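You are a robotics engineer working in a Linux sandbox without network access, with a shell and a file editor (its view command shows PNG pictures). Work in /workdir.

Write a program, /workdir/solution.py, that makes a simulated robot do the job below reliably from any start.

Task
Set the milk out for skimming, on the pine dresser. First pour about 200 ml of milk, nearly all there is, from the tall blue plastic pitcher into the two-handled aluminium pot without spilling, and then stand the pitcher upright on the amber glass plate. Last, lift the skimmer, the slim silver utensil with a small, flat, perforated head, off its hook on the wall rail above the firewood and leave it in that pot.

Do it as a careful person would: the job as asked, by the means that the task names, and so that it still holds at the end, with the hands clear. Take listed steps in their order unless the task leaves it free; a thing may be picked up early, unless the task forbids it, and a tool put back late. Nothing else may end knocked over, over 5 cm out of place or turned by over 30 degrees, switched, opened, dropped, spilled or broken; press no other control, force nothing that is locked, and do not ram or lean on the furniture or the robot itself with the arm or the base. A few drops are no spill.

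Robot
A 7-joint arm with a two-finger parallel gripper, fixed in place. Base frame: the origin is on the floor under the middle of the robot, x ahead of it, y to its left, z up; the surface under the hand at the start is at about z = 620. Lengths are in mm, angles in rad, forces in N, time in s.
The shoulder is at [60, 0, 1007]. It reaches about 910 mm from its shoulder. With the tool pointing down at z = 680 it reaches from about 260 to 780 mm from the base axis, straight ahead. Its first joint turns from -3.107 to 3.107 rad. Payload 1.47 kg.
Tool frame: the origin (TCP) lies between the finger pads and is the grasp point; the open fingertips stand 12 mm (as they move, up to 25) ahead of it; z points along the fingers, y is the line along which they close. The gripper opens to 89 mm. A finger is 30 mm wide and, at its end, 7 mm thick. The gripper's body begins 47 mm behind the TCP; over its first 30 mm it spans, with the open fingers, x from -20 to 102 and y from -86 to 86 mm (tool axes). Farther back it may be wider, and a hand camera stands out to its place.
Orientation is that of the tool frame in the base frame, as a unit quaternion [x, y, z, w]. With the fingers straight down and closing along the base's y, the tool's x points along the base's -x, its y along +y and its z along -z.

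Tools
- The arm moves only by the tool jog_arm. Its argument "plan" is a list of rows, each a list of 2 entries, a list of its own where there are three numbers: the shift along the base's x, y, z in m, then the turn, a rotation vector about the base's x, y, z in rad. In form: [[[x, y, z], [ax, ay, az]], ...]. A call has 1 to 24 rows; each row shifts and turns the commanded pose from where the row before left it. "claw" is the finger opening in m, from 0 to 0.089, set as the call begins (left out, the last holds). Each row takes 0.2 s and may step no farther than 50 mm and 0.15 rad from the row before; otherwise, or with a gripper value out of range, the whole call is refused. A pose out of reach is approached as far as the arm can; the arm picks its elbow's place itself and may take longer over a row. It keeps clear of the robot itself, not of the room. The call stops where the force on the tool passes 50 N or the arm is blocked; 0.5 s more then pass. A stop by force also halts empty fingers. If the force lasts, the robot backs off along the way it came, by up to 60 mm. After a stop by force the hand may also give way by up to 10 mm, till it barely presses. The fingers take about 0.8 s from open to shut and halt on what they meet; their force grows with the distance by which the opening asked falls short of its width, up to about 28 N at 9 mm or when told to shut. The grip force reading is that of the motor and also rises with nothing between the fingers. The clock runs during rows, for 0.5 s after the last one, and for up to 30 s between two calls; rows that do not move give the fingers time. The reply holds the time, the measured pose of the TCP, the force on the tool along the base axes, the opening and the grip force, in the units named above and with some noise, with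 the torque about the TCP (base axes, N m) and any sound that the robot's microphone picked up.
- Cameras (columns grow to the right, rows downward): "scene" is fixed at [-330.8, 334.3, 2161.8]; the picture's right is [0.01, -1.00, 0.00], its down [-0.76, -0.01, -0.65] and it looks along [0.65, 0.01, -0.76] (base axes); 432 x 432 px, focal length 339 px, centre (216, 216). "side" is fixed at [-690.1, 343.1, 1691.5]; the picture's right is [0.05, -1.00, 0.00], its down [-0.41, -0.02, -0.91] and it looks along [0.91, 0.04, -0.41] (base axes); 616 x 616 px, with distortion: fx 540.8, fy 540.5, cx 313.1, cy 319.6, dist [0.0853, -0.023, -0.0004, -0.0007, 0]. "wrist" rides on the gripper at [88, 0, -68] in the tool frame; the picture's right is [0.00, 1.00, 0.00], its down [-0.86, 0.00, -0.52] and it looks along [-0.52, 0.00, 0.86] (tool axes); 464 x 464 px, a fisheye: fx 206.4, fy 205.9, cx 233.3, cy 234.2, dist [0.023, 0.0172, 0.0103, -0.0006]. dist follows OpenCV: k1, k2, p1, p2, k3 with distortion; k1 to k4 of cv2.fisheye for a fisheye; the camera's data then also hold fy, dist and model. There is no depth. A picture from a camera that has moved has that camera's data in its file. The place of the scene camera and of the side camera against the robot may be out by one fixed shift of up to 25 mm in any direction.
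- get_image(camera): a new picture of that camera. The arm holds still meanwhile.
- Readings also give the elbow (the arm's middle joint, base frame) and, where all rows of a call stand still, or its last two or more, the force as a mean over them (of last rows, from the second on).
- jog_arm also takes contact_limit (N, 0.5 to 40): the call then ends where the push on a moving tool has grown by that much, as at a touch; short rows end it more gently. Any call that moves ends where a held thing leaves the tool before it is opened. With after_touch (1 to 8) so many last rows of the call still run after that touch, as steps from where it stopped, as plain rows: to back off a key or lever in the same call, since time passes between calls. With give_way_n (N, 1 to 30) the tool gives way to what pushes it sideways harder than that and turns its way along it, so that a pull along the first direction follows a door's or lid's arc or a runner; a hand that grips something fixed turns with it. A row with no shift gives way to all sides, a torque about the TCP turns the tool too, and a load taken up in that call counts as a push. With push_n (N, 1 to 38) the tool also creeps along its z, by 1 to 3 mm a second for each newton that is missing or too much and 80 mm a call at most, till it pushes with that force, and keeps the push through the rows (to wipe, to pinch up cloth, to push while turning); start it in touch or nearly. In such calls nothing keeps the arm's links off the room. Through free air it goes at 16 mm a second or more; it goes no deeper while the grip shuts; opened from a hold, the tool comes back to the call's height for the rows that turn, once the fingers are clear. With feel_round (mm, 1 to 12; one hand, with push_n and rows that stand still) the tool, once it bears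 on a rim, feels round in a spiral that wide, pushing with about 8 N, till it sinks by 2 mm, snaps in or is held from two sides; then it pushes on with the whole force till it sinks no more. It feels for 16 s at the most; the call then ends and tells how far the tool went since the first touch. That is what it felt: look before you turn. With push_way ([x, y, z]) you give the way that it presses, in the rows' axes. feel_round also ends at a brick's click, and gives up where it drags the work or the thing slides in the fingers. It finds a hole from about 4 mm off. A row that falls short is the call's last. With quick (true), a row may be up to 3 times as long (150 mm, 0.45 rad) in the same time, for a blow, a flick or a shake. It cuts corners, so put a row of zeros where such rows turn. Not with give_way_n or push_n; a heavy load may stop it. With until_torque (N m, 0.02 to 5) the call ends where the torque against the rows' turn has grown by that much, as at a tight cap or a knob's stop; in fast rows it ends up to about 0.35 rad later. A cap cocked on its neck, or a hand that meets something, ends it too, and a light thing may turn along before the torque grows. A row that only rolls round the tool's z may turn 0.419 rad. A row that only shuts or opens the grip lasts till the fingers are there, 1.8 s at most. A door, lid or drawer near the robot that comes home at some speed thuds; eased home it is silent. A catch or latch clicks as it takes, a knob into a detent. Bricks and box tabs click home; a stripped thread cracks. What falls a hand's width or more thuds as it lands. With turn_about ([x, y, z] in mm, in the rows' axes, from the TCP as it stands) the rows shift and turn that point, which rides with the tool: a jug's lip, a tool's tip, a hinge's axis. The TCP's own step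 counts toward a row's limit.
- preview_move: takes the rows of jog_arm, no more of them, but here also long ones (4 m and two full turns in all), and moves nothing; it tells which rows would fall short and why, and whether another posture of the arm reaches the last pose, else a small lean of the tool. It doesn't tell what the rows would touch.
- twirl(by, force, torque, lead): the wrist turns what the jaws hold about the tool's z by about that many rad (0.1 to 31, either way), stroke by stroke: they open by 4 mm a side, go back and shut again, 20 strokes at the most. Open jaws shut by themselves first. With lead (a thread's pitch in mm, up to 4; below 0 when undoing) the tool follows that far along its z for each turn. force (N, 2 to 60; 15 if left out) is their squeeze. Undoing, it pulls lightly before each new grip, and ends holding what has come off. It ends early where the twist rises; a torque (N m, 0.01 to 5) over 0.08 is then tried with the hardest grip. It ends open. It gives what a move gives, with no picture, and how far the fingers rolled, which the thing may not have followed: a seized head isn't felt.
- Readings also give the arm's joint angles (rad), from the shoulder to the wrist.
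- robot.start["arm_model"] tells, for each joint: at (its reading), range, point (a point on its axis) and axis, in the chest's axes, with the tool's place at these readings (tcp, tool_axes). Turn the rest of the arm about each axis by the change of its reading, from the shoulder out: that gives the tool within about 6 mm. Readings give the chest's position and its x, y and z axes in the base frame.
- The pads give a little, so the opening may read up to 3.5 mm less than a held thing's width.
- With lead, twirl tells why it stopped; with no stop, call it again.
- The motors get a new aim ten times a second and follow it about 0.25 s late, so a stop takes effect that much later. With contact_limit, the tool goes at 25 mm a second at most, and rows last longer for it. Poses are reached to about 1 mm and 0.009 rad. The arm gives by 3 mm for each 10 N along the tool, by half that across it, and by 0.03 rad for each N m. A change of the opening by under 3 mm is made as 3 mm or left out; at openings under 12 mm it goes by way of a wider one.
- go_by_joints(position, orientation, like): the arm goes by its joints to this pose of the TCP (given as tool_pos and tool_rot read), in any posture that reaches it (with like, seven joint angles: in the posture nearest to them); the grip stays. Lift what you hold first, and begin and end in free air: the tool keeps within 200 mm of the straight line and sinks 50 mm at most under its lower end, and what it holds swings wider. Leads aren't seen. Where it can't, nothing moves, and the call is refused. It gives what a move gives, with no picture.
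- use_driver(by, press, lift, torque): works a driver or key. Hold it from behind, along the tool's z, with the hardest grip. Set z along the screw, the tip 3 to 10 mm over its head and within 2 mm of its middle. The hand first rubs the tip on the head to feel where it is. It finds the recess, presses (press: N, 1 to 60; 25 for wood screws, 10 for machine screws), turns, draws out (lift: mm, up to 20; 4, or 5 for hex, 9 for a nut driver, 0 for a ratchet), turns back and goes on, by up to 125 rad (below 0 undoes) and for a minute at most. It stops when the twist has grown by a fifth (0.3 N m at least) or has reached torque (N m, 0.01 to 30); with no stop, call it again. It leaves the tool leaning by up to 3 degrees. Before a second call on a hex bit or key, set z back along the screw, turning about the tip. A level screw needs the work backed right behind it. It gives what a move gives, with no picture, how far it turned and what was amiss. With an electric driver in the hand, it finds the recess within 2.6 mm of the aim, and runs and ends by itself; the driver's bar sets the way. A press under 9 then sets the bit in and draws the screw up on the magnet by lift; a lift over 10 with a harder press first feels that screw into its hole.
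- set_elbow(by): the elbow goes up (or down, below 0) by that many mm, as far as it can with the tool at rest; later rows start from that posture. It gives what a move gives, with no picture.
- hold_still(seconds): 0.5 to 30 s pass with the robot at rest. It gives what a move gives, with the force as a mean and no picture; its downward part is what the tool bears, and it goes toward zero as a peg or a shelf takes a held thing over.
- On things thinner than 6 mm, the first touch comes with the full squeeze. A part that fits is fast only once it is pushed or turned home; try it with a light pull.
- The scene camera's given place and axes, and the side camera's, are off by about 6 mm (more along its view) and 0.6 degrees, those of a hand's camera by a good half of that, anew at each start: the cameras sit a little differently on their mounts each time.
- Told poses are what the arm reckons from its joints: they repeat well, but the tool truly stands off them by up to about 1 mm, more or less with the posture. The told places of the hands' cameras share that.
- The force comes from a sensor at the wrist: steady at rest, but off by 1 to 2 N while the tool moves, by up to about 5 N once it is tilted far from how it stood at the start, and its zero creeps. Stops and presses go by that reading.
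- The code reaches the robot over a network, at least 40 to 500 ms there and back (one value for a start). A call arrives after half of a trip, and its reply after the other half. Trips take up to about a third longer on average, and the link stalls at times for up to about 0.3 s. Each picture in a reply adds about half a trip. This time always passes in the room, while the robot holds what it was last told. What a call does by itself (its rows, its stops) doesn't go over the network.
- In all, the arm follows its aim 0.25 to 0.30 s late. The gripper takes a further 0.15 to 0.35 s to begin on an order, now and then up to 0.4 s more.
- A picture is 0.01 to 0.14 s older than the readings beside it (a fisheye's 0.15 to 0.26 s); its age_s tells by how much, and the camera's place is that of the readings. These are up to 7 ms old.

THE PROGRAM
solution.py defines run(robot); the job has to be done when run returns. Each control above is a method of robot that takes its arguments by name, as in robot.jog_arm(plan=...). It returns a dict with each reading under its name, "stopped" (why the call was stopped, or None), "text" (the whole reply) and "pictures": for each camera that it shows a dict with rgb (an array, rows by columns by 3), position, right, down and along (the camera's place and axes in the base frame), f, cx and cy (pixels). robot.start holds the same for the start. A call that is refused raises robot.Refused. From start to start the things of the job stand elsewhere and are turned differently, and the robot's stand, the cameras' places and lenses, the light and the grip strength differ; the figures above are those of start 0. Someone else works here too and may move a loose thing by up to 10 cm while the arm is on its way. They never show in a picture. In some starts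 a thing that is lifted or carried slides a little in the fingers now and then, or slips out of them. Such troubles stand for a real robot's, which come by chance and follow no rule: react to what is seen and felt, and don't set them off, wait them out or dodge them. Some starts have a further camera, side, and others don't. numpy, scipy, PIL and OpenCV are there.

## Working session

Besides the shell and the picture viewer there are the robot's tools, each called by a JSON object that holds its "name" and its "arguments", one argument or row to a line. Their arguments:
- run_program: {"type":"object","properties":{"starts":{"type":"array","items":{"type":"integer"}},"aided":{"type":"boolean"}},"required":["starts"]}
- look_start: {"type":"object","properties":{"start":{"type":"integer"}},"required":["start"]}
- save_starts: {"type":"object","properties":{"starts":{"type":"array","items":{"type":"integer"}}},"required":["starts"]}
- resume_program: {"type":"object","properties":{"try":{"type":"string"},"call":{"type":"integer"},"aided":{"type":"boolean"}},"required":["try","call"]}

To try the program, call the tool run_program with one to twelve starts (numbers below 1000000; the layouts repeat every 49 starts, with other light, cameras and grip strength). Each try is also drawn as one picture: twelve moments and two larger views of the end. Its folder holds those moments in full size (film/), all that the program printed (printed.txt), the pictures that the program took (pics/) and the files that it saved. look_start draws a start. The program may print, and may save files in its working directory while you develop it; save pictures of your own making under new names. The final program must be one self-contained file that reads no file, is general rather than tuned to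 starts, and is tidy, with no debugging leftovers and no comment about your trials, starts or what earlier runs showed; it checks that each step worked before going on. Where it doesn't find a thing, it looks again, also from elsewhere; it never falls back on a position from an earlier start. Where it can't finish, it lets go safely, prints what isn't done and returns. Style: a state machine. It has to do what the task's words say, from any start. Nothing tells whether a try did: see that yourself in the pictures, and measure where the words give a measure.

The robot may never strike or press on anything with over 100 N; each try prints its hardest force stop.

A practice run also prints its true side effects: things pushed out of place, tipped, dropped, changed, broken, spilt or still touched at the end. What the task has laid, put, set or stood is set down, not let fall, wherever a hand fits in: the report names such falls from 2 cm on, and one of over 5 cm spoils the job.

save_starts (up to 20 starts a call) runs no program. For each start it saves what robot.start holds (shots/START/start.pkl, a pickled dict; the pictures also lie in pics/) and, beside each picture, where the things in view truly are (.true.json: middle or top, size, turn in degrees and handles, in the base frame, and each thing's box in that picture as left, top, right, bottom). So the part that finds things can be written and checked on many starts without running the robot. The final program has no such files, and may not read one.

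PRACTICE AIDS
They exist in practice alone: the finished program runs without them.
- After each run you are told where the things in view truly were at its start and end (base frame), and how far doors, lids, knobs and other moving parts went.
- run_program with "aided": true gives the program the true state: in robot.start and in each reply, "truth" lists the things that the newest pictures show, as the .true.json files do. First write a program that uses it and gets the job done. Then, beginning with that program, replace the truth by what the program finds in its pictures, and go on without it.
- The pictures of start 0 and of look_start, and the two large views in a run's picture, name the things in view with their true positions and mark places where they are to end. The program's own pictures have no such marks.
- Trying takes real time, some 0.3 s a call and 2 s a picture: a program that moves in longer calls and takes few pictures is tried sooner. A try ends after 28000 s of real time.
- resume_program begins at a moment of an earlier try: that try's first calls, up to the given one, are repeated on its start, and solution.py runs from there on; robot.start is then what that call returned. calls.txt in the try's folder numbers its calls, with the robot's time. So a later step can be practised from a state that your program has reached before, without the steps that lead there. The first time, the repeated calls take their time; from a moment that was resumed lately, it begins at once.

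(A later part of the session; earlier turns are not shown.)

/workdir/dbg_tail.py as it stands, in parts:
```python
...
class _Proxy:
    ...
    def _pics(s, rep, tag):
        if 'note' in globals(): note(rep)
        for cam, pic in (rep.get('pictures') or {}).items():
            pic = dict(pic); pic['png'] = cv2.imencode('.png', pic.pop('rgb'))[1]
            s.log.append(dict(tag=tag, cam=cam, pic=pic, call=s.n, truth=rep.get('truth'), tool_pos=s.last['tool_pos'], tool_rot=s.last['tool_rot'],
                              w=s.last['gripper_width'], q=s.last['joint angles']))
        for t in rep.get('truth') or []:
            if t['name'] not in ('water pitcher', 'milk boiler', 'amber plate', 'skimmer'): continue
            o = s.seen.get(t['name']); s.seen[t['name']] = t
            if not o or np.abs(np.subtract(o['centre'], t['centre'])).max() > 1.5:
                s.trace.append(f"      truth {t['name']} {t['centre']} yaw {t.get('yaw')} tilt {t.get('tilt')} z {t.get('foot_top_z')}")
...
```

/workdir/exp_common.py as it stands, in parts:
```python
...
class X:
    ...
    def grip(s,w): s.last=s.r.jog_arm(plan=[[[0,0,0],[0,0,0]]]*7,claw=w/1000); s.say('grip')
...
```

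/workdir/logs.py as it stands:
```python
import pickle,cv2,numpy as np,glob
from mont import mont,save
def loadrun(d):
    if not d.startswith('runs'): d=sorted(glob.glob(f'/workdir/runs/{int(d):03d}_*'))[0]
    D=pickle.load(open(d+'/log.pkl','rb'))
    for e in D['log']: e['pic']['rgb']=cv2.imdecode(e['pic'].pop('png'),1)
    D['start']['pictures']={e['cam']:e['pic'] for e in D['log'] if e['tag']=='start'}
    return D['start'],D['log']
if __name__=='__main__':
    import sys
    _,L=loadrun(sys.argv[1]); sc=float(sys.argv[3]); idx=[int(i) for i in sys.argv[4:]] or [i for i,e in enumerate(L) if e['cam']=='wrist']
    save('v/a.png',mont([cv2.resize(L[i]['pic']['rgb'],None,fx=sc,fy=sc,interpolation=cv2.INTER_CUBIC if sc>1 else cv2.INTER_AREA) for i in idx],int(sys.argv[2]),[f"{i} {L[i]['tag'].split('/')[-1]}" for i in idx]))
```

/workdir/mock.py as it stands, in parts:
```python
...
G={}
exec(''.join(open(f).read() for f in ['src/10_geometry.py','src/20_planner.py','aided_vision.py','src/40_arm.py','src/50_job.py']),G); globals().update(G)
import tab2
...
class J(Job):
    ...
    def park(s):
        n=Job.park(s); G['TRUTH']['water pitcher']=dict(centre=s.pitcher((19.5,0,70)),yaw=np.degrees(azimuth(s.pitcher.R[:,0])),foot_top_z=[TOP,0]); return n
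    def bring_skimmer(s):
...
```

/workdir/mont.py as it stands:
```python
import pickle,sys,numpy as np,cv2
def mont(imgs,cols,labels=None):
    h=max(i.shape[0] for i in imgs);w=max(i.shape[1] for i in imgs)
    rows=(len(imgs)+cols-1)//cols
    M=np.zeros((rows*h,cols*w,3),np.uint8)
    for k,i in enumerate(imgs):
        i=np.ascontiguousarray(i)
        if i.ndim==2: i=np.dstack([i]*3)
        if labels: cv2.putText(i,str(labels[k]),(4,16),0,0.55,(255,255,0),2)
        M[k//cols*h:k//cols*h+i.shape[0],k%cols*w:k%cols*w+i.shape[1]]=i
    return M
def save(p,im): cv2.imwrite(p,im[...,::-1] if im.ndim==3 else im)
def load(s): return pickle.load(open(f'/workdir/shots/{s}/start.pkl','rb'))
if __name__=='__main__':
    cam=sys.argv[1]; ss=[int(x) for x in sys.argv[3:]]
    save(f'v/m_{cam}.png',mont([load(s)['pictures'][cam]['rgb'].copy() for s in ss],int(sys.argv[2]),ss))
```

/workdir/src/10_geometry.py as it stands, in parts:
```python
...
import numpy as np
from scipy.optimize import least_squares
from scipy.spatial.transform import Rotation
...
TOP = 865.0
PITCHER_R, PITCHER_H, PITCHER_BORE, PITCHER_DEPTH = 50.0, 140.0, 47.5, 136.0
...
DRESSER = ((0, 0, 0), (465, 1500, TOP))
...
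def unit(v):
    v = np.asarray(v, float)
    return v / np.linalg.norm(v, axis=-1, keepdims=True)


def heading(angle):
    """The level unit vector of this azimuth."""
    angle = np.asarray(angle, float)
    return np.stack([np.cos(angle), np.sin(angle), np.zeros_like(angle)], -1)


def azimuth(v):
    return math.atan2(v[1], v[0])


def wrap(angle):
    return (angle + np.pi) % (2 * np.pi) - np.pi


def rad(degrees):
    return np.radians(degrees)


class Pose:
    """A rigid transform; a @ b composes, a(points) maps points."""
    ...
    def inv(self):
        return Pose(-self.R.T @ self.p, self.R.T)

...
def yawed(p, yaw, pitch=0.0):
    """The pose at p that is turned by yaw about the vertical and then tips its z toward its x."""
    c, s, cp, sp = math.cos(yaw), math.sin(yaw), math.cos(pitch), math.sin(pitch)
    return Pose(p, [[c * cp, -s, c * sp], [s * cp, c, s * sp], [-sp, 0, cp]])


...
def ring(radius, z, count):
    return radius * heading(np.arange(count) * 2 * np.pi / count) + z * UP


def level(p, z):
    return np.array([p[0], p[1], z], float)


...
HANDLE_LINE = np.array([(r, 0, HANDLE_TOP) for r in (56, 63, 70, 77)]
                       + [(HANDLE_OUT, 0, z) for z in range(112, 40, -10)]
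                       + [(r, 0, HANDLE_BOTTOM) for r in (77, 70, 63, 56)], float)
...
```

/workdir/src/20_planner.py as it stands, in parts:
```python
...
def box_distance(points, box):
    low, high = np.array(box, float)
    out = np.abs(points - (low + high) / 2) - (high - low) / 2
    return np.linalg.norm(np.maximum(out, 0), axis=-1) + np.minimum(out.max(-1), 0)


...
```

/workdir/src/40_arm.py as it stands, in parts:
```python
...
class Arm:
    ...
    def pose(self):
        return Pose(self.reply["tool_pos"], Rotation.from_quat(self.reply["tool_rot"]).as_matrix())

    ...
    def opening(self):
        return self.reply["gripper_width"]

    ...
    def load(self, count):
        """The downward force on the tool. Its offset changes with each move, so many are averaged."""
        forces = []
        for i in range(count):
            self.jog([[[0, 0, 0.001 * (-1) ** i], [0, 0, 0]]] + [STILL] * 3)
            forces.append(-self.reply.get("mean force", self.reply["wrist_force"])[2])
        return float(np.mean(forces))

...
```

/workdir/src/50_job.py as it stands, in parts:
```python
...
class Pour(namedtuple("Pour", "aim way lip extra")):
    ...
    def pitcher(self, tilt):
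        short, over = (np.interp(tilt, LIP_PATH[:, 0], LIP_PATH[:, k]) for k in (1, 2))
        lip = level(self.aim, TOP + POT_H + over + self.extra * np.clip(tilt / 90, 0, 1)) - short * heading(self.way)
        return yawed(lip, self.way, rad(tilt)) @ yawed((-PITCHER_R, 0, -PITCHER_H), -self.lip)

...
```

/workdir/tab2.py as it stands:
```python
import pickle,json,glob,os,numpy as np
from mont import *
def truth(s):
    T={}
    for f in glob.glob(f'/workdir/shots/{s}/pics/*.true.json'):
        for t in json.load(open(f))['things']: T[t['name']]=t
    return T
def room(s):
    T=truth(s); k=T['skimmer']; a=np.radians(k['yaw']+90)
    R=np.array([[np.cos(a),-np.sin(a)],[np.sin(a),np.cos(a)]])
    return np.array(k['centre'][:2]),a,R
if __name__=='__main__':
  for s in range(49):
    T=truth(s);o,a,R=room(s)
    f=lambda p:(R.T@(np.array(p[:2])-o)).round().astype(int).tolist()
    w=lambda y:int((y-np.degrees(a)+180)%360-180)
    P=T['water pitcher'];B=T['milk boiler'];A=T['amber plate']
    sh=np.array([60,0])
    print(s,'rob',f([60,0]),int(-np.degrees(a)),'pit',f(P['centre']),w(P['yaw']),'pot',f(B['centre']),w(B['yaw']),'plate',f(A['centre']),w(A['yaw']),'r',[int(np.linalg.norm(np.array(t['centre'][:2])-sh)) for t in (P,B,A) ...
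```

View /workdir/v/a.png

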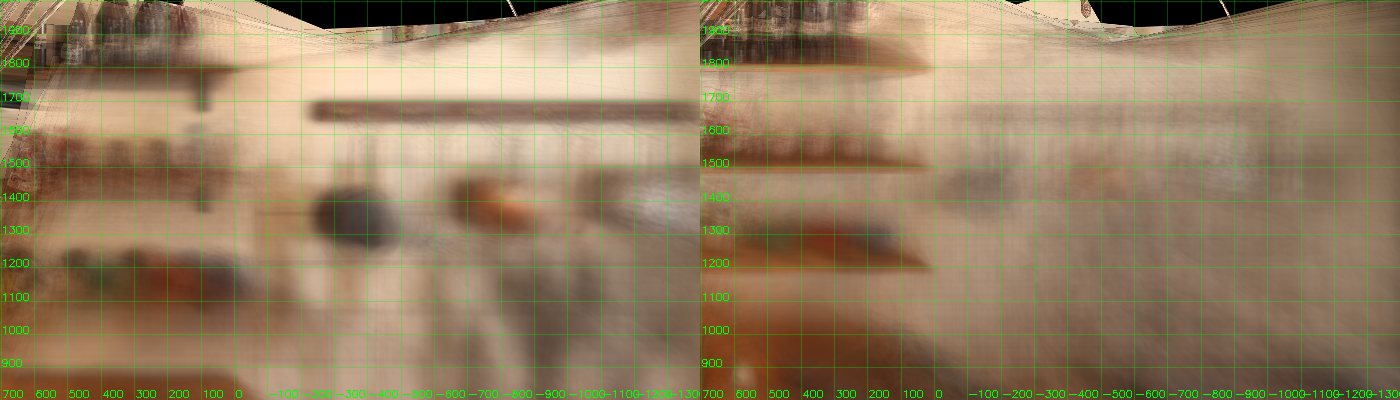

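```bash
cd /workdir && cat > src/30_camera.py <<'E'


# ---------------------------------------------------------------- pictures

CAMERA_AT = np.array([88.0, 0.0, -68.0])


def corners(xs, ys, zs):
    return np.array(list(itertools.product(xs, ys, zs)), float)


def hand_parts(opening):
    """Convex bodies in the tool's frame that cover what the wrist camera sees of the hand."""
    half, tips = opening / 2, 14 + 12 * math.sqrt(max(0.0, 1 - (opening / 89) ** 2))
    finger = corners((-18, 18), (half - 3, half + 14), (tips - 45, tips))
    link = np.vstack([corners((-18, 20), (half + 1, half + 33), (tips - 40,)), corners((-18, 22), (8, half + 46), (-56,))])
    return [finger, link, finger * (1, -1, 1), link * (1, -1, 1)]


class View:
    """A picture with its camera's place and lens; for the wrist camera also the tool's pose."""

    def __init__(self, picture, tool=None, opening=None, mount_error=(0, 0, 0)):
        self.rgb, self.tool = picture["rgb"].astype(np.float32), tool
        self.at = np.array(picture["position"], float)
        self.axes = Rotation.from_matrix(np.column_stack([picture[k] for k in ("right", "down", "along")])).as_matrix()
        self.focal = np.array([picture["f"], picture.get("fy", picture["f"])], float)
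        self.centre = np.array([picture["cx"], picture["cy"]], float)
        self.fisheye = picture.get("model") == "fisheye"
        bend = list(picture.get("dist", [0, 0]))
        self.lens = np.array([*reversed(bend if self.fisheye else bend[:2]), 1.0])
        self.clear = np.ones(self.rgb.shape[:2], np.uint8)
        if tool is not None:
            self.at += tool.R @ mount_error
            self.hide_hand(opening)

    def hide_hand(self, opening):
        rows, columns = np.indices(self.clear.shape)
        rays = self.rays(np.stack([columns, rows], -1)) @ self.tool.R
        self.clear[np.hypot(columns - self.centre[0], rows - self.centre[1]) > 0.485 * len(self.clear)] = 0
        self.clear[rays[..., 2] < -0.53 * rays[..., 0]] = 0
        for part in hand_parts(opening):
            self.hide(self.tool(part))

    def outline(self, points):
        """The part of the picture that a convex body with these corners covers."""
        between = (points[:, None] + points[None]).reshape(-1, 3) / 2
        hull = cv2.convexHull(np.clip(self.project(between), -5000, 5000).round().astype(np.int32))
        return cv2.fillConvexPoly(np.zeros_like(self.clear), hull, 1)

    def hide(self, points):
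        self.clear[self.outline(points) > 0] = 0

    def project(self, points):
        q = (np.asarray(points, float) - self.at) @ self.axes
        off = np.maximum(np.hypot(q[..., 0], q[..., 1]), 1e-9)
        angle = np.arctan2(off, q[..., 2])
        ideal = np.minimum(angle, 1.7) if self.fisheye else np.tan(np.minimum(angle, 1.0))
        return q[..., :2] * (ideal * np.polyval(self.lens, ideal ** 2) / off)[..., None] * self.focal + self.centre

    def rays(self, pixels):
        xy = (pixels - self.centre) / self.focal
        off = np.maximum(np.linalg.norm(xy, axis=-1, keepdims=True), 1e-9)
        ideal = off
        for _ in range(8):
            ideal = off / np.polyval(self.lens, np.minimum(ideal, 1.2) ** 2)
        angle = ideal if self.fisheye else np.arctan(ideal)
        return np.concatenate([xy / off * np.sin(angle), np.cos(angle)], -1) @ self.axes.T

    def sample(self, image, points):
        """The image's values where these points show, and whether they can be seen there."""
        at = np.moveaxis(self.project(points)[..., ::-1], -1, 0)
        return ndimage.map_coordinates(image, at, order=1), ndimage.map_coordinates(self.clear, at, order=0) > 0

    def ratio(self, one, other, blur=0.7):
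        """The logarithm of one colour channel over another, damped in the dark."""
        smooth = cv2.GaussianBlur(self.rgb, (0, 0), blur)
        return np.log((smooth[..., one] + 12) / (smooth[..., other] + 12))
E
sed -i 's/^from scipy.optimize import least_squares/from scipy import ndimage\nfrom scipy.optimize import least_squares/' src/10_geometry.py
cat > ds.py <<'E'
"""dataset helpers for the vision work"""
import glob,sys,os,time,pickle
G=globals()
for f in ['src/10_geometry.py','src/20_planner.py']+sorted(glob.glob('src/3*.py')): exec(compile(open(f).read(),f,'exec'),G)
import tab2
from mont import mont,save,load
from logs import loadrun
np.set_printoptions(precision=1,suppress=True,linewidth=170)
def tpose(e): return Pose(e['tool_pos'],Rotation.from_quat(e['tool_rot']).as_matrix())
def view(e,me=(0,0,0)): return View(e['pic'],tpose(e),e['w'],me) if e['cam']=='wrist' else View(e['pic'])
def T(e,name):
    for t in e['truth'] or []:
        if name in t['name']: return t
def true_room(things):
    k=[t for t in things if t['name']=='skimmer'][0]; return yawed((*k['centre'][:2],0),rad(k['yaw']+90))@Pose((-402,520,0))
def true_pitcher(t): h=rad(t['yaw']); return yawed(level(t['centre'],t['centre'][2]-70)-19.5*heading(h),h)
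def runs(*ns):
    for d in sorted(glob.glob('runs/*/log.pkl')):
        d=d[:-8]; n=int(d[5:8])
        if (n in ns if ns else n>=9):
            s,L=loadrun(d)
            yield d[5:].replace('_start','/'),s,L
def tag(e): return e['tag'].split('/')[-1]
def start_views(s):
    tool=tpose(s); return [View(p,tool,s['gripper_width']) if c=='wrist' else View(p) for c,p in s['pictures'].items()]
def draw(im,v,pts,c=(0,255,0),sc=1):
    for u in v.project(np.reshape(pts,(-1,3))): cv2.circle(im,tuple(((u+.5)*sc-.5).round().astype(int).tolist()),1 if sc>1 else 0,c,-1)
E
cat > t1.py <<'E'
from ds import *
S={}
for n,s,L in runs():
    for e in L:
        if e['cam']=='wrist':
            k=min((89,50,18,7),key=lambda w:abs(w-e['w'])); S.setdefault(k,[]).append(e)
ims=[]
for k,es in S.items():
    im=(np.sqrt(np.percentile([e['pic']['rgb'] for e in es[::max(1,len(es)//25)]],35,axis=0)/255)*255).astype(np.uint8); v=view(dict(es[0],w=k))
    cs,_=cv2.findContours(v.clear,cv2.RETR_LIST,cv2.CHAIN_APPROX_NONE); cv2.drawContours(im,cs,-1,(0,255,0),1); ims.append(im[200:])
save('v/a.png',mont(ims,2,list(S)))
E
python t1.py
```

```text
(no output)
```

View /workdir/v/a.png

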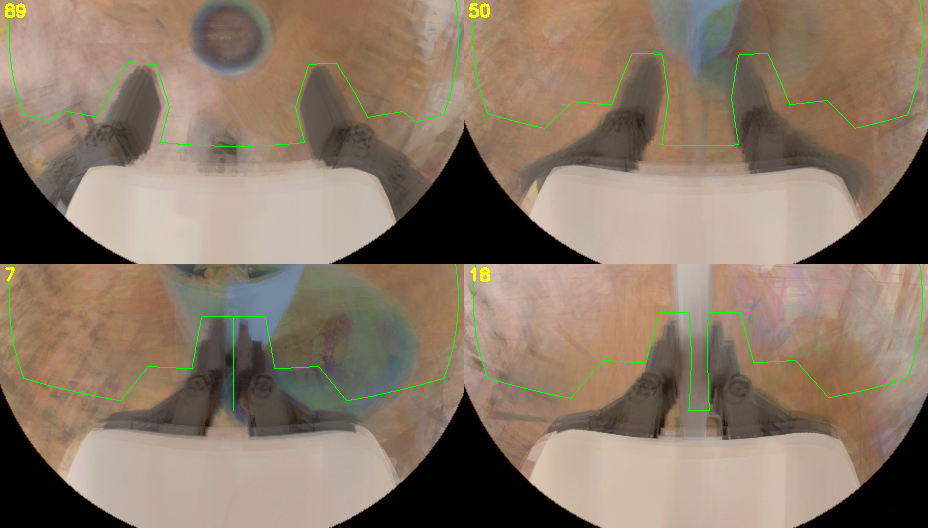

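```bash
cd /workdir && python - <<'E'
s=open('src/30_camera.py').read()
s=s.replace("link = np.vstack([corners((-18, 20), (half + 1, half + 33), (tips - 40,)), corners((-18, 22), (8, half + 46), (-56,))])",
 "link = np.vstack([corners((-18, 17), (half + 1, half + 23), (tips - 44,)), corners((-18, 15), (8, half + 48), (-58,))])")
s=s.replace("self.clear[rays[..., 2] < -0.53 * rays[..., 0]] = 0","self.clear[(rays[..., 2] < -0.5 * rays[..., 0]) & (np.abs(rays[..., 1]) < 0.66)] = 0")
open('src/30_camera.py','w').write(s)
E
cat > src/31_room.py <<'E'


# ---------------------------------------------------------------- finding the room

def edge(a, b, inward, count):
    """Points along a wooden edge, each with the way into the wood."""
    return np.hstack([np.linspace(a, b, count), np.tile(inward, (count, 1))])


WALL_EDGES = np.vstack(
    [edge((455, -230, z), (455, -1100, z), (0, 0, way), 12) for z, way in ((1640, 1), (1700, -1))]
    + [edge((455, -220, 1660), (455, -220, 1680), (0, 1, 0), 4)]
    + [edge((274, 40, z - 25), (274, 600, z - 25), (0, 0, 1), 8) for z in (1200, 1500, 1800)]
    + [edge((300, 15, z), (450, 15, z), (0, 1, 0), 6) for z in (1200, 1500, 1800)])
DRESSER_EDGES = np.vstack([edge((465, 20, TOP), (465, 800, TOP), (-1, 0, 0), 30),
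                           edge((200, 0, TOP), (450, 0, TOP), (0, 1, 0), 20),
                           edge((0, 20, TOP), (0, 800, TOP), (1, 0, 0), 15)])


def room_fit(view, edges, places, spread):
    """How well wood lies on one side of these edges only, for each row x, y, yaw of the robot in the room."""
    wood = np.clip((view.ratio(0, 1, 1.0) - 0.25) / 0.3, 0, 1)
    c, s = np.cos(places[:, 2:]), np.sin(places[:, 2:])
    sides = []
    for points in (edges[:, :3] + spread * edges[:, 3:], edges[:, :3] - spread * edges[:, 3:]):
        x, y = points[:, 0] - places[:, :1], points[:, 1] - places[:, 1:2]
        sides.append(view.sample(wood, np.stack([c * x + s * y, c * y - s * x, points[:, 2] + 0 * x], -1)))
    (inside, seen), (outside, seen_too) = sides
    return ((inside - outside) * (seen & seen_too)).mean(1)


def search_room(views, edges, xs, ys, yaws, spreads):
    """The room's pose that fits best among these places of the robot, and how well it does."""
    places = corners(xs, ys, yaws)
    fit = np.concatenate([sum(room_fit(view, edges, some, spread) for view in views for spread in spreads)
                          for some in np.array_split(places, 1 + len(places) // 5000)]) / len(spreads)
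    x, y, yaw = places[fit.argmax()]
    return yawed((x, y, 0), yaw).inv(), fit.max()


def refine_room(views, edges, room, reach):
    robot = room.inv()
    steps = np.linspace(-reach, reach, 15)
    return search_room(views, edges, robot.p[0] + steps, robot.p[1] + steps, azimuth(robot.R[:, 0]) + steps / 900,
                       (reach / 5, reach / 2.5))[0]


def find_room(views):
    """The room's pose from the wooden edges on the wall and of the dresser, or None."""
    edges = np.vstack([WALL_EDGES, DRESSER_EDGES[::3]])
    room, fit = search_room(views, edges, np.arange(-550, -80, 35), np.arange(-650, 600, 50), rad(np.arange(-120, 121, 4)),
                            (22,))
    room = refine_room(views, edges, room, 55)
    return refine_room([v for v in views if v.tool], DRESSER_EDGES, room, 35), fit
E
cat > t1.py <<'E'
from ds import *
for n in range(int(sys.argv[1]),60,int(sys.argv[2])):
    s=load(n); tr=true_room(tab2.truth(n).values()); t0=time.time()
    vs=start_views(s); room,fit=find_room([v for v in vs])
    d=tr.inv()@room
    print(n,len(vs),'%.2f'%fit,d((200,250,0))[:2]-(200,250),'%.1f'%np.degrees(azimuth(d.R[:,0])),end=' | ' if n%3 else '\n')
print(time.time()-t0)
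E
export OMP_NUM_THREADS=1; (python t1.py 0 2 > m1.txt &); python t1.py 1 2; sleep 2; cat m1.txt
```

```text
1 3 0.52 [-10.  -11.6] -0.8 | 3 3 0.54 [-19.6 -12.5] -0.6
5 3 0.43 [-15.7  89.9] -0.8 | 7 3 0.71 [-11.8 -10.5] -1.2 | 9 3 0.54 [-11.4  -9.4] -0.8
11 3 0.29 [-25.9   3.8] -6.3 | 13 3 0.48 [-13.9  -8.3] 0.3 | 15 3 0.41 [-13.8  -9. ] -0.6
17 3 0.27 [ -2.4 -13.3] -2.2 | 19 3 0.51 [-17.5 -14.3] 0.2 | 21 3 0.37 [-12.2 -11.2] -2.0
23 3 0.48 [-4.3 -2.6] -0.3 | 25 3 0.65 [-10.6  -9.4] -0.5 | 27 3 0.34 [-11.4 -15.2] 0.0
29 3 0.48 [-22.1 -11.4] 0.4 | 31 3 0.48 [-1.4 -4.9] 1.3 | 33 3 0.44 [-10.3 -10.1] -0.6
35 3 0.56 [-26.8 -25.6] 1.7 | 37 3 0.55 [ -4.9 -63.4] -0.2 | 39 3 0.36 [-17.4 176.5] 2.4
41 3 0.62 [-11.3  -8.1] 0.5 | 43 3 0.58 [ 16.9 -16. ] 2.6 | 45 3 0.37 [-19.9 -13.9] 2.1
47 3 0.56 [-2.7 -7.8] -0.5 | 49 3 0.55 [ -9.7 -13.6] -0.7 | 51 3 0.58 [-14.  -17.5] 1.0
53 3 0.39 [ -5.8 -12.8] 0.3 | 55 3 0.40 [-20.7 -23.1] 1.2 | 57 3 0.49 [-12.2 114.4] 1.6
59 3 0.42 [-15.1  -8.9] 0.3 | 3.283864974975586
0 3 0.44 [-14.  -8.] 0.6
2 3 0.44 [ -5.6 -13. ] -0.7 | 4 3 0.42 [ -8.9 -13.8] -1.1 | 6 3 0.65 [-9.5 -8.3] -0.3
8 3 0.67 [-16.6 -10.4] -0.0 | 10 3 0.51 [-12.5  -6.7] 0.2 | 12 3 0.49 [ -7.2 -13.5] -0.4
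14 3 0.42 [-16.5 -86.1] -0.4 | 16 3 0.44 [ -4.1 -12.4] 0.1 | 18 3 0.59 [-19.3 -11.1] -0.3
20 3 0.50 [ 1.9 -2.6] -0.9 | 22 3 0.30 [-14.4 -15.8] 0.6 | 24 3 0.57 [ 0.7 -2.5] 2.1
26 3 0.63 [-0.3 -8.9] 0.4 | 28 3 0.46 [ -2.4 -10.3] 1.2 | 30 3 0.53 [ -5.8 -11. ] 0.3
32 3 0.58 [-16.8  -9.7] -0.5 | 34 3 0.38 [ -3.7 -13.1] 0.6 | 36 3 0.43 [-13.7  -2.1] -0.0
38 3 0.43 [-8.4 -7.3] -0.5 | 40 3 0.56 [-9.2 -8.6] -0.1 | 42 3 0.71 [-8.1 -8.1] -1.0
44 3 0.58 [ -4.6 -10.8] -0.3 | 46 3 0.40 [ 0.9 -4.1] -0.2 | 48 3 0.44 [-9.8 -9.2] -0.3
50 3 0.48 [  6.3 -10.5] -0.3 | 52 3 0.66 [-5.3 -7.1] -1.1 | 54 3 0.71 [-15.5 -11.8] -1.6
56 3 0.44 [-12.8  -4.4] -2.3 | 58 3 0.38 [-30.1 -10.9] -2.3 | 3.205174207687378
```

```bash
cd /workdir && cat > t2.py <<'E'
from ds import *
W=[];F=[]
for n in range(60):
    s=load(n); tr=true_room(tab2.truth(n).values()); I=tr.inv(); pl=np.array([[*I.p[:2],azimuth(I.R[:,0])]])
    for v in start_views(s): (W if v.tool else F).append((v,pl))
S=[];K=[]
for n,s,L in runs():
    I=true_room(sum([e['truth'] or [] for e in L[:3]],[])).inv(); pl=np.array([[*I.p[:2],azimuth(I.R[:,0])]])
    S+=[(view(e),pl) for e in L if tag(e) in('survey','look_down_at') and e['cam']=='wrist']
    K+=[(view(e),pl) for e in L if tag(e) in('find_skimmer',) and e['cam']=='wrist']
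def scan(name,e,V,sp):
    offs=np.arange(-36,37,3); r=[]
    for o in offs:
        x=e.copy(); x[:,:3]+=o*np.abs(x[:,3:]); r.append(np.mean([room_fit(v,x,pl,sp)[0] for v,pl in V]))
    r=np.array(r); w=np.maximum(r-0.7*r.max(),0); print(name,'offset %.1f'%((w*offs).sum()/max(w.sum(),1e-9)),'peak %.2f'%r.max())
room_ratio=View.ratio
def cached(s,*a):
    if not hasattr(s,'c'): s.c=room_ratio(s,*a)
    return s.c
View.ratio=cached
for nm,V,sp in(('startwrist',W,6),('survey',S,6),('fixed',F,12)):
    scan(nm+' back',DRESSER_EDGES[:30],V,sp);scan(nm+' right',DRESSER_EDGES[30:50],V,sp);scan(nm+' front',DRESSER_EDGES[50:],V,sp)
for nm,V,sp in(('fixed',F,12),('skim',K,5),('survey',S,6)):
    scan(nm+' rail low',WALL_EDGES[:12],V,sp);scan(nm+' rail top',WALL_EDGES[12:24],V,sp);scan(nm+' rail end',WALL_EDGES[24:28]*(1,1,1,1,-1,1),V,sp)
    for k in range(3): scan(nm+' shelf low',WALL_EDGES[28+8*k:36+8*k],V,sp); scan(nm+' shelf end',WALL_EDGES[52+6*k:58+6*k],V,sp)
E
python t2.py
```

```text
startwrist back offset -8.9 peak 0.25
startwrist right offset -9.3 peak 0.34
startwrist front offset -23.2 peak 0.07
survey back offset -9.5 peak 0.43
survey right offset 2.3 peak 0.20
survey front offset -6.3 peak 0.29
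fixed back offset -1.0 peak 0.28
fixed right offset -8.3 peak 0.19
fixed front offset -33.4 peak 0.04
fixed rail low offset -0.1 peak 0.07
fixed rail top offset -1.1 peak 0.07
fixed rail end offset -15.6 peak 0.13
fixed shelf low offset 14.2 peak 0.28
fixed shelf end offset -9.5 peak 0.21
fixed shelf low offset 18.4 peak 0.36
fixed shelf end offset -12.8 peak 0.14
fixed shelf low offset 14.8 peak 0.15
fixed shelf end offset -8.7 peak 0.14
skim rail low offset -14.9 peak 0.16
skim rail top offset -19.7 peak 0.18
skim rail end offset -36.0 peak 0.35
skim shelf low offset 0.0 peak 0.00
skim shelf end offset -8.0 peak 0.06
skim shelf low offset 0.0 peak 0.00
skim shelf end offset 0.0 peak 0.00
skim shelf low offset 0.0 peak 0.00
skim shelf end offset 0.0 peak 0.00
survey rail low offset 0.0 peak 0.00
survey rail top offset 0.0 peak 0.00
survey rail end offset 0.0 peak 0.00
survey shelf low offset 18.3 peak 0.02
survey shelf end offset 0.6 peak 0.05
survey shelf low offset 0.0 peak 0.00
survey shelf end offset 0.0 peak 0.00
survey shelf low offset 0.0 peak 0.00
survey shelf end offset 0.0 peak 0.00
```

```bash
cd /workdir && cat > src/31_room.py <<'E'


# ---------------------------------------------------------------- finding the room

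def edge(a, b, inward, count):
    """Points along a wooden edge, each with the way into the wood."""
    return np.hstack([np.linspace(a, b, count), np.tile(inward, (count, 1))])


WALL_EDGES = np.vstack(
    [edge((455, -240, z), (455, -1100, z), (0, 0, way), 10) for z, way in ((1636, 1), (1696, -1))]
    + [edge((455, -232, 1655), (455, -232, 1675), (0, -1, 0), 5)]
    + [edge((274, 40, z - 12), (274, 600, z - 12), (0, 0, 1), 8) for z in (1200, 1500, 1800)]
    + [edge((300, 5, z), (450, 5, z), (0, 1, 0), 7) for z in (1200, 1500, 1800)])
DRESSER_EDGES = np.vstack([edge((456, 20, TOP), (456, 800, TOP), (-1, 0, 0), 30),
                           edge((200, 0, TOP), (450, 0, TOP), (0, 1, 0), 20),
                           edge((-5, 20, TOP), (-5, 800, TOP), (1, 0, 0), 15)])


def room_fit(view, edges, places, spread):
    """How much redder and darker these edges are on their inner side, for each x, y, yaw of the robot."""
    wood = view.shade((1.0, -1.3, 0.0), 1.0)
    c, s = np.cos(places[:, 2:]), np.sin(places[:, 2:])
    sides = []
    for points in (edges[:, :3] + spread * edges[:, 3:], edges[:, :3] - spread * edges[:, 3:]):
        x, y = points[:, 0] - places[:, :1], points[:, 1] - places[:, 1:2]
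        sides.append(view.sample(wood, np.stack([c * x + s * y, c * y - s * x, points[:, 2] + 0 * x], -1)))
    (inside, seen), (outside, seen_too) = sides
    return (np.tanh((inside - outside) / 0.4) * (seen & seen_too)).mean(1)


def search_room(views, edges, xs, ys, yaws, spreads):
    """The room's pose that fits best among these places of the robot, and how well it does."""
    places = corners(xs, ys, yaws)
    fit = np.concatenate([sum(room_fit(view, edges, some, spread) for view in views for spread in spreads)
                          for some in np.array_split(places, 1 + len(places) // 5000)]) / len(spreads)
    x, y, yaw = places[fit.argmax()]
    return yawed((x, y, 0), yaw).inv(), fit.max()


def refine_room(views, edges, room, reach):
    robot = room.inv()
    steps = np.linspace(-reach, reach, 15)
    return search_room(views, edges, robot.p[0] + steps, robot.p[1] + steps, azimuth(robot.R[:, 0]) + steps / 900,
                       (reach / 5, reach / 2.5))


def find_room(views):
    """The room's rough pose from the wooden edges on the wall and of the dresser, or None."""
    edges = np.vstack([WALL_EDGES, DRESSER_EDGES[:50:2]])
    room, _ = search_room(views, edges, np.arange(-550, -80, 35), np.arange(-650, 600, 40), rad(np.arange(-120, 121, 4)),
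                          (24,))
    return refine_room(views, edges, room, 55)
E
python - <<'E'
s=open('/workdir/src/30_camera.py').read()
i=s.index("    def ratio(")
s=s[:i]+'''    def shade(self, weights, blur=0.7):
        """A weighted sum of the logarithms of red, green and blue, damped in the dark."""
        return np.log(cv2.GaussianBlur(self.rgb, (0, 0), blur) + 12) @ np.float32(weights)
'''
open('/workdir/src/30_camera.py','w').write(s)
E
cat > t1.py <<'E'
from ds import *
R=[]
for n in range(int(sys.argv[1]),60,int(sys.argv[2])):
    s=load(n); tr=true_room(tab2.truth(n).values()); t0=time.time()
    vs=start_views(s)
    for vv in (vs,vs[:2]):
        room,fit=find_room(vv); d=tr.inv()@room
        R.append([n,len(vv),fit*100,*(d((200,250,0))[:2]-(200,250)),np.degrees(azimuth(d.R[:,0]))])
R=np.array(R); print(R.mean(0),R.std(0),R[:,2].min(),time.time()-t0); print(R[(np.abs(R[:,3:5]).max(1)>28)|(np.abs(R[:,5])>2.5)])
E
export OMP_NUM_THREADS=1; (python t1.py 0 2 > m1.txt &); python t1.py 1 2; sleep 4; cat m1.txt; python -c "
from ds import *
print(list(load(0)['pictures']), [n for n in range(60) if 'side' not in load(n)['pictures']])"
```

```text
[30.   2.5 82.1 14.  -5.9 -0.6] [17.3  0.5 24.7 58.1 35.6  5.4] 19.802574157714844 5.747339248657227
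[[   1.     3.    98.7   -2.8   35.3   -2. ]
 [   1.     2.    67.   -14.9   39.6   -1.5]
 [   5.     3.    60.7  -15.8    7.6   -3. ]
 [  17.     3.    68.3   23.9  -30.6   -0. ]
 [  17.     2.    45.1   43.5  -50.4    3. ]
 [  27.     2.    19.8  442.1 -231.9  -41. ]
 [  31.     2.    60.6   31.   -27.5    3.5]
 [  33.     2.    47.9    8.5    5.7    2.5]
 [  37.     3.   111.6    1.   -31.3    0.5]
 [  39.     2.    53.   -42.8   37.8   -3.5]
 [  43.     3.   110.5   49.5   -1.9    1.5]
 [  43.     2.    67.7   49.3    6.     1.5]
 [  57.     3.   107.7   -5.    47.6   -1. ]
 [  57.     2.    71.5  -17.2   51.7   -1.5]]
[29.   2.5 82.7 12.4 -8.4  0.2] [17.3  0.5 23.7 10.9 15.   0.8] 45.26060104370117 5.762714385986328
[[ 12.    3.  118.5  29.3 -16.9   0.5]
 [ 12.    2.   71.   29.3 -16.9   0.5]
 [ 22.    3.   87.3  30.5  -9.7  -0. ]
 [ 24.    3.  101.3  16.9 -35.5   1. ]
 [ 24.    2.   64.1  21.8 -54.5   1.5]
 [ 34.    3.   90.4  31.7 -11.9  -0. ]
 [ 34.    2.   48.8  32.2 -10.9   1. ]
 [ 40.    3.  112.8   6.4 -31.6   1. ]
 [ 40.    2.   68.7   9.1 -30.8   2. ]
 [ 56.    3.   98.7  28.1 -22.4   1.5]
 [ 56.    2.   45.3  24.1 -42.7   1. ]]
['scene', 'wrist', 'side'] []
```

```bash
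cd /workdir && cat > t2.py <<'E'
from ds import *
ims=[]
for n in (27,43,24,57):
    s=load(n); tr=true_room(tab2.truth(n).values()); v=start_views(s)[0]; im=v.rgb.astype(np.uint8)
    draw(im,v,tr(np.vstack([WALL_EDGES,DRESSER_EDGES])[:,:3]),sc=1.0001); ims.append(im)
save('v/a.png',mont(ims,4))
E
python t2.py
```

```text
(no output)
```

View /workdir/v/a.png

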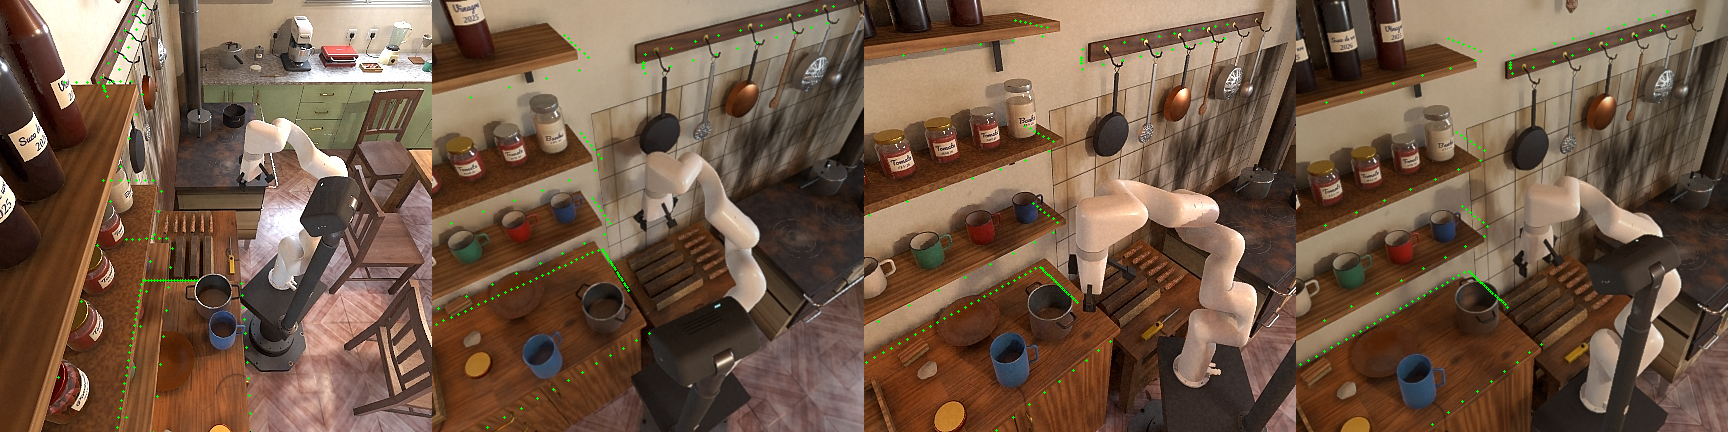

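```bash
cd /workdir
cat > t2.py <<'E'
from ds import *
ims=[]
for n,s,L in runs():
    for tg in ('look_down_at','take_by_rim'):
        e=[e for e in L if tag(e)==tg and e['cam']=='wrist'][0 if tg[0]=='l' else 2]; v=view(e)
        b=v.shade((-1,0,1)); im=np.clip(128+b*160,0,255).astype(np.uint8); im=np.dstack([im]*3); im[b>0.2,0]=255; im[v.clear==0]//=2
        ims.append(cv2.resize(im[60:400,60:400],None,fx=.65,fy=.65,interpolation=cv2.INTER_AREA))
save('v/a.png',mont(ims[::2]+ims[1::2],7))
E
python t2.py
```

```text
(no output)
```

View /workdir/v/a.png

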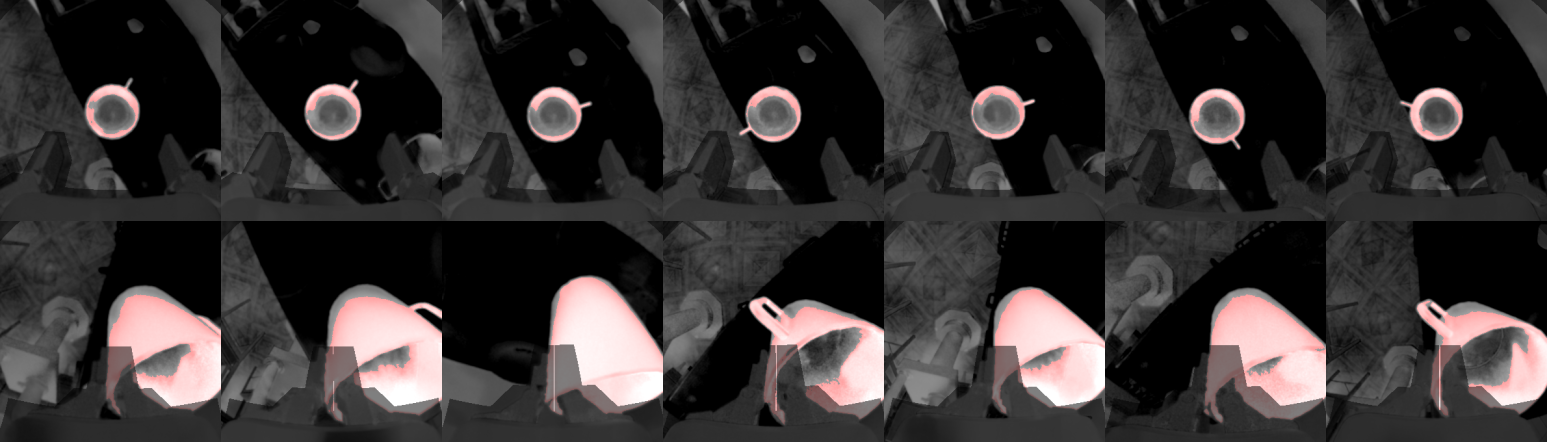

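```bash
cd /workdir && cat > src/32_pitcher.py <<'E'


# ---------------------------------------------------------------- finding the pitcher

BLUE = (-1.0, 0.0, 1.0)
PITCHER_HULL = np.vstack([ring(PITCHER_R, 0, 48), ring(PITCHER_R, PITCHER_H, 48)])


def blue_patches(view):
    """The masks of the blue patches in a picture, the largest first."""
    blue = view.shade(BLUE)
    labels, count = ndimage.label((blue > 0.02) & (view.clear > 0))
    strong = np.bincount(labels[blue > 0.2], minlength=count + 1)[1:]
    return [labels == 1 + i for i in np.argsort(-strong)[:6] if strong[i] > 25]


def patch_outline(view, patch):
    """The rays through a patch's outer edge, where nothing hides that edge."""
    middle = np.array(ndimage.center_of_mass(patch))
    steps = np.arange(0, 260, 0.5)
    spokes = middle[:, None, None] + heading(rad(np.arange(0, 360, 2.0))).T[:2, :, None] * steps
    inside, clear = (ndimage.map_coordinates(m.astype(np.uint8), spokes, order=0) > 0 for m in (patch, view.clear))
    slope = np.gradient(ndimage.map_coordinates(view.shade(BLUE), spokes, order=1), axis=1)
    pixels = []
    for k in np.flatnonzero(inside.any(1)):
        last = np.flatnonzero(inside[k])[-1]
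        near = slice(max(last - 4, 0), last + 8)
        if clear[k, near].all():
            pixels.append(spokes[::-1, k, near.start + slope[k, near].argmin()])
    return view.rays(np.reshape(pixels, (-1, 2)))


def outline_misfit(view, rays, pitcher):
    """How far (mm) each ray passes outside the body of a pitcher in this pose; negative if through it."""
    middle = pitcher((0, 0, PITCHER_H / 2)) - view.at
    across = np.linalg.svd(unit(rays.mean(0))[None])[2]

    def flat(v):
        return (v @ across[1:].T) / np.abs(v @ across[0])[:, None]

    body = flat(pitcher(PITCHER_HULL) - view.at)
    hull = body[cv2.convexHull(body.astype(np.float32), returnPoints=False)[:, 0]]
    normals = unit(np.roll(hull, -1, 0) - hull) @ [[0, -1], [1, 0]]
    return (flat(rays) @ normals.T - (hull * normals).sum(1)).max(1) * np.linalg.norm(middle)


def fit_outline(view, rays, pose_of, guess):
    """The parameters for which pose_of gives a pitcher with this outline, and the share of the rays that agree."""
    for scale in (12.0, 4.0, 1.2):
        fit = least_squares(lambda x: outline_misfit(view, rays, pose_of(x)), guess, loss="cauchy", f_scale=scale,
                            diff_step=1e-4, max_nfev=25)
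        guess = fit.x
    return guess, np.mean(np.abs(fit.fun) < 3.0)


def handle_way(view, foot):
    """The azimuth of the handle of a pitcher that stands here, and how clearly it shows."""
    yaws = rad(np.arange(0, 360, 1.0))
    blue, body = view.shade(BLUE), cv2.dilate(view.outline(foot + PITCHER_HULL[::3]), np.ones((5, 5)))
    points = foot + np.array([yawed((0, 0, 0), yaw)(HANDLE_LINE) for yaw in yaws])
    aside = 9 * heading(yaws + np.pi / 2)[:, None]
    (on, seen), (left, _), (right, _) = (view.sample(blue, points + k * aside) for k in (0, 1, -1))
    seen &= view.sample(body, points)[0] == 0
    ridge = np.clip(on - np.maximum(left, right), 0, 1) * (on > -0.25) * seen
    score = ndimage.gaussian_filter1d(ridge.sum(1) / np.maximum(seen.sum(1), 8), 1.5, mode="wrap")
    return yaws[score.argmax()], score.max()


def find_pitcher(view, room, foot_height=TOP):
    """Where the pitcher stands, or None."""
    for patch in blue_patches(view):
        rays = patch_outline(view, patch)
        if len(rays) < 70 or rays.mean(0)[2] > -0.2:
            continue
        guess = view.at + rays.mean(0) * (foot_height + 100 - view.at[2]) / rays.mean(0)[2]
        if box_distance(room.inv()(level(guess, TOP)), DRESSER) > 60:
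            continue
        xy, agreed = fit_outline(view, rays, lambda x: Pose(level(x, foot_height)), guess[:2])
        if agreed > 0.5:
            return level(xy, foot_height), agreed
    return None


def held_pitcher(view, grip):
    """The tool's pose in the pitcher's frame after any slide or turn between the pads, or None."""
    expected = view.outline((view.tool @ grip.inv())(PITCHER_HULL[::3])) > 0
    patches = [patch for patch in blue_patches(view) if expected[patch].mean() > 0.3]
    if not patches:
        return None
    rays = patch_outline(view, np.any(patches, 0))

    def slid(x):
        return grip @ yawed((x[0] - 100, 0, x[1] - 100), 0, rad(x[2] - 100))

    x, agreed = fit_outline(view, rays, lambda x: view.tool @ slid(x).inv(), np.full(3, 100.0))
    return slid(x), agreed, len(rays)
E
cat > t2.py <<'E'
from ds import *
for n,s,L in runs():
    room=true_room(sum([e['truth'] or [] for e in L[:3]],[])); print(n)
    for i,e in enumerate(L):
        t=T(e,'pitcher')
        if e['cam']!='wrist' or not t or t['tilt']>1 or e['w']<30 or tag(e) not in('survey','look_down_at','take_by_rim','take_by_handle','stand_on_plate'): continue
        v=view(e); tp=true_pitcher(t); t0=time.time(); r=find_pitcher(v,room,tp.p[2])
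        if r is None: print('  ',i,tag(e),None); continue
        y,sc=handle_way(v,r[0]); print('  ',i,tag(e),((r[0]-tp.p)@v.tool.R),'%.2f'%r[1],'yaw %.0f %.2f'%(np.degrees(wrap(y-rad(t['yaw']))),sc),'%.2fs'%(time.time()-t0))
E
python t2.py
```

```text
009/19
   3 survey [ 6.8 -5.3  4.2] 0.53 yaw 3 0.24 0.07s
   4 look_down_at [ 7.3 -3.1  4.6] 0.52 yaw 0 0.61 0.05s
   5 take_by_rim [ 7.8 -2.4  0. ] 0.86 yaw -3 0.18 0.05s
   11 look_down_at [ 4.6 -2.2  2.9] 0.55 yaw -1 0.55 0.05s
   12 take_by_handle [ 0.9 -0.5  1.6] 0.59 yaw -1 0.49 0.05s
   17 stand_on_plate [-0.2 -4.3 -0.3] 0.64 yaw 0 0.46 0.05s
   27 look_down_at [ 3.7 -3.5  2.3] 0.60 yaw 0 0.21 0.05s
010/0
   3 survey None
   4 look_down_at None
   5 take_by_rim None
   12 look_down_at None
   13 take_by_handle None
010/1
   3 survey [-0.6 -1.  -0.4] 0.71 yaw 5 0.24 0.05s
   4 look_down_at [ 2.1 -0.5  1.3] 0.61 yaw -1 0.72 0.05s
   5 take_by_rim [-4.2 -4.2  0.8] 0.98 yaw -2 0.01 0.05s
   12 look_down_at [ 0.6 -4.2  0.4] 0.74 yaw 2 0.55 0.06s
   13 take_by_handle [-3.2 -4.3 -8.7] 0.87 yaw 27 0.02 0.04s
   18 stand_on_plate [-3.  -3.2 -8.3] 0.83 yaw 1 0.05 0.04s
   29 look_down_at [-8. -5. -5.] 0.61 yaw 9 0.10 0.05s
010/2
   3 survey [ 1.9 -6.7  1.2] 0.66 yaw 0 0.36 0.04s
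   4 look_down_at None
   5 take_by_rim [ 5.7 -7.6  1.2] 0.59 yaw -1 0.20 0.05s
   12 look_down_at [ 2.3 -6.8  1.4] 0.53 yaw 1 0.62 0.06s
   13 take_by_handle [-0.4 -4.7 -0.7] 0.53 yaw 1 0.51 0.05s
   18 stand_on_plate [0.1 0.6 0.2] 0.54 yaw -2 0.38 0.05s
   29 look_down_at None
010/3
   3 survey [3.8 2.5 2.4] 0.84 yaw 1 0.33 0.03s
   4 look_down_at [4.6 2.7 2.9] 0.82 yaw -1 0.77 0.04s
   5 take_by_rim [ 4.1  0.3 -0. ] 0.97 yaw -1 0.08 0.03s
   12 look_down_at [ 3.2 -2.3  2. ] 0.78 yaw 0 0.51 0.03s
   13 take_by_handle [-1.4 -0.2 -2.6] 0.89 yaw 0 0.30 0.04s
010/4
   3 survey [ 2.2 -1.7  1.3] 0.52 yaw -4 0.25 0.03s
   4 look_down_at None
   5 take_by_rim [ 2.3 -8.4 -0.1] 0.52 yaw 2 0.17 0.04s
   12 look_down_at None
   13 take_by_handle [-1.6 -6.9 -3. ] 0.51 yaw 1 0.55 0.05s
   18 stand_on_plate [-2.  -0.8 -3.8] 0.53 yaw -2 0.39 0.04s
   29 look_down_at [-2.  -8.  -1.3] 0.52 yaw 7 0.18 0.04s
010/5
   3 survey [-2.5 -1.3 -1.6] 0.91 yaw -2 0.27 0.05s
   4 look_down_at [ 0.7 -5.   0.4] 0.98 yaw 1 0.61 0.05s
   5 take_by_rim [ 2.6 -5.6  0.5] 0.95 yaw -1 0.17 0.05s
   12 look_down_at [-0.7 -3.4 -0.4] 0.95 yaw 0 0.53 0.05s
   13 take_by_handle [-3.8 -1.  -7.2] 0.88 yaw 0 0.22 0.05s
```

```bash
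cd /workdir && cat > t3.py <<'E'
from ds import *
import collections
print(collections.Counter((k[:6],tuple(t['size'])) for n in range(60) for k,t in tab2.truth(n).items() if k in('water pitcher','milk boiler','amber plate','skimmer')))
ims=[]
for n,s,L in runs():
    e=[e for e in L if tag(e)=='look_down_at'][0]; v=view(e); tp=true_pitcher(T(e,'pitcher'))
    P=blue_patches(v); rays=patch_outline(v,P[0]); x,ag=fit_outline(v,rays,lambda x:Pose(level(x,TOP)),tp.p[:2])
    print(n,len(P),x-tp.p[:2],ag,np.percentile(outline_misfit(v,rays,Pose(level(x,TOP))),[10,50,90]))
    im=cv2.resize(e['pic']['rgb'],None,fx=2.5,fy=2.5,interpolation=cv2.INTER_CUBIC); draw(im,v,v.at+rays*200,sc=2.5); draw(im,v,Pose(level(x,TOP))(PITCHER_HULL[48:]),(255,0,0),2.5)
    c=(v.project(tp.p)*2.5).astype(int); ims.append(im[c[1]-150:c[1]+150,c[0]-150:c[0]+150])
save('v/a.png',mont(ims[:4],4))
E
python t3.py
```

```text
Counter({('water ', (139.0, 100.0, 140.0)): 60, ('milk b', (231.0, 150.0, 130.0)): 60, ('amber ', (216.0, 205.0, 25.0)): 60, ('skimme', (90.0, 13.0, 352.0)): 60})
009/19 1 [1.3 9.1] 0.5166666666666667 [0.  2.7 6.7]
010/0 1 [0.2 8.1] 0.4 [-0.1  4.7  9.9]
010/1 1 [0.7 2.5] 0.6055555555555555 [0.2 2.1 5.2]
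010/2 1 [-0.8  3.4] 0.45 [0.1 3.6 7.9]
010/3 1 [4.5 4. ] 0.8222222222222222 [0.5 1.6 3.6]
010/4 1 [-5.3  0.5] 0.43333333333333335 [-0.   4.1  7.9]
010/5 1 [-4.1  3.1] 0.9833333333333333 [-0.4  0.8  2.1]
```

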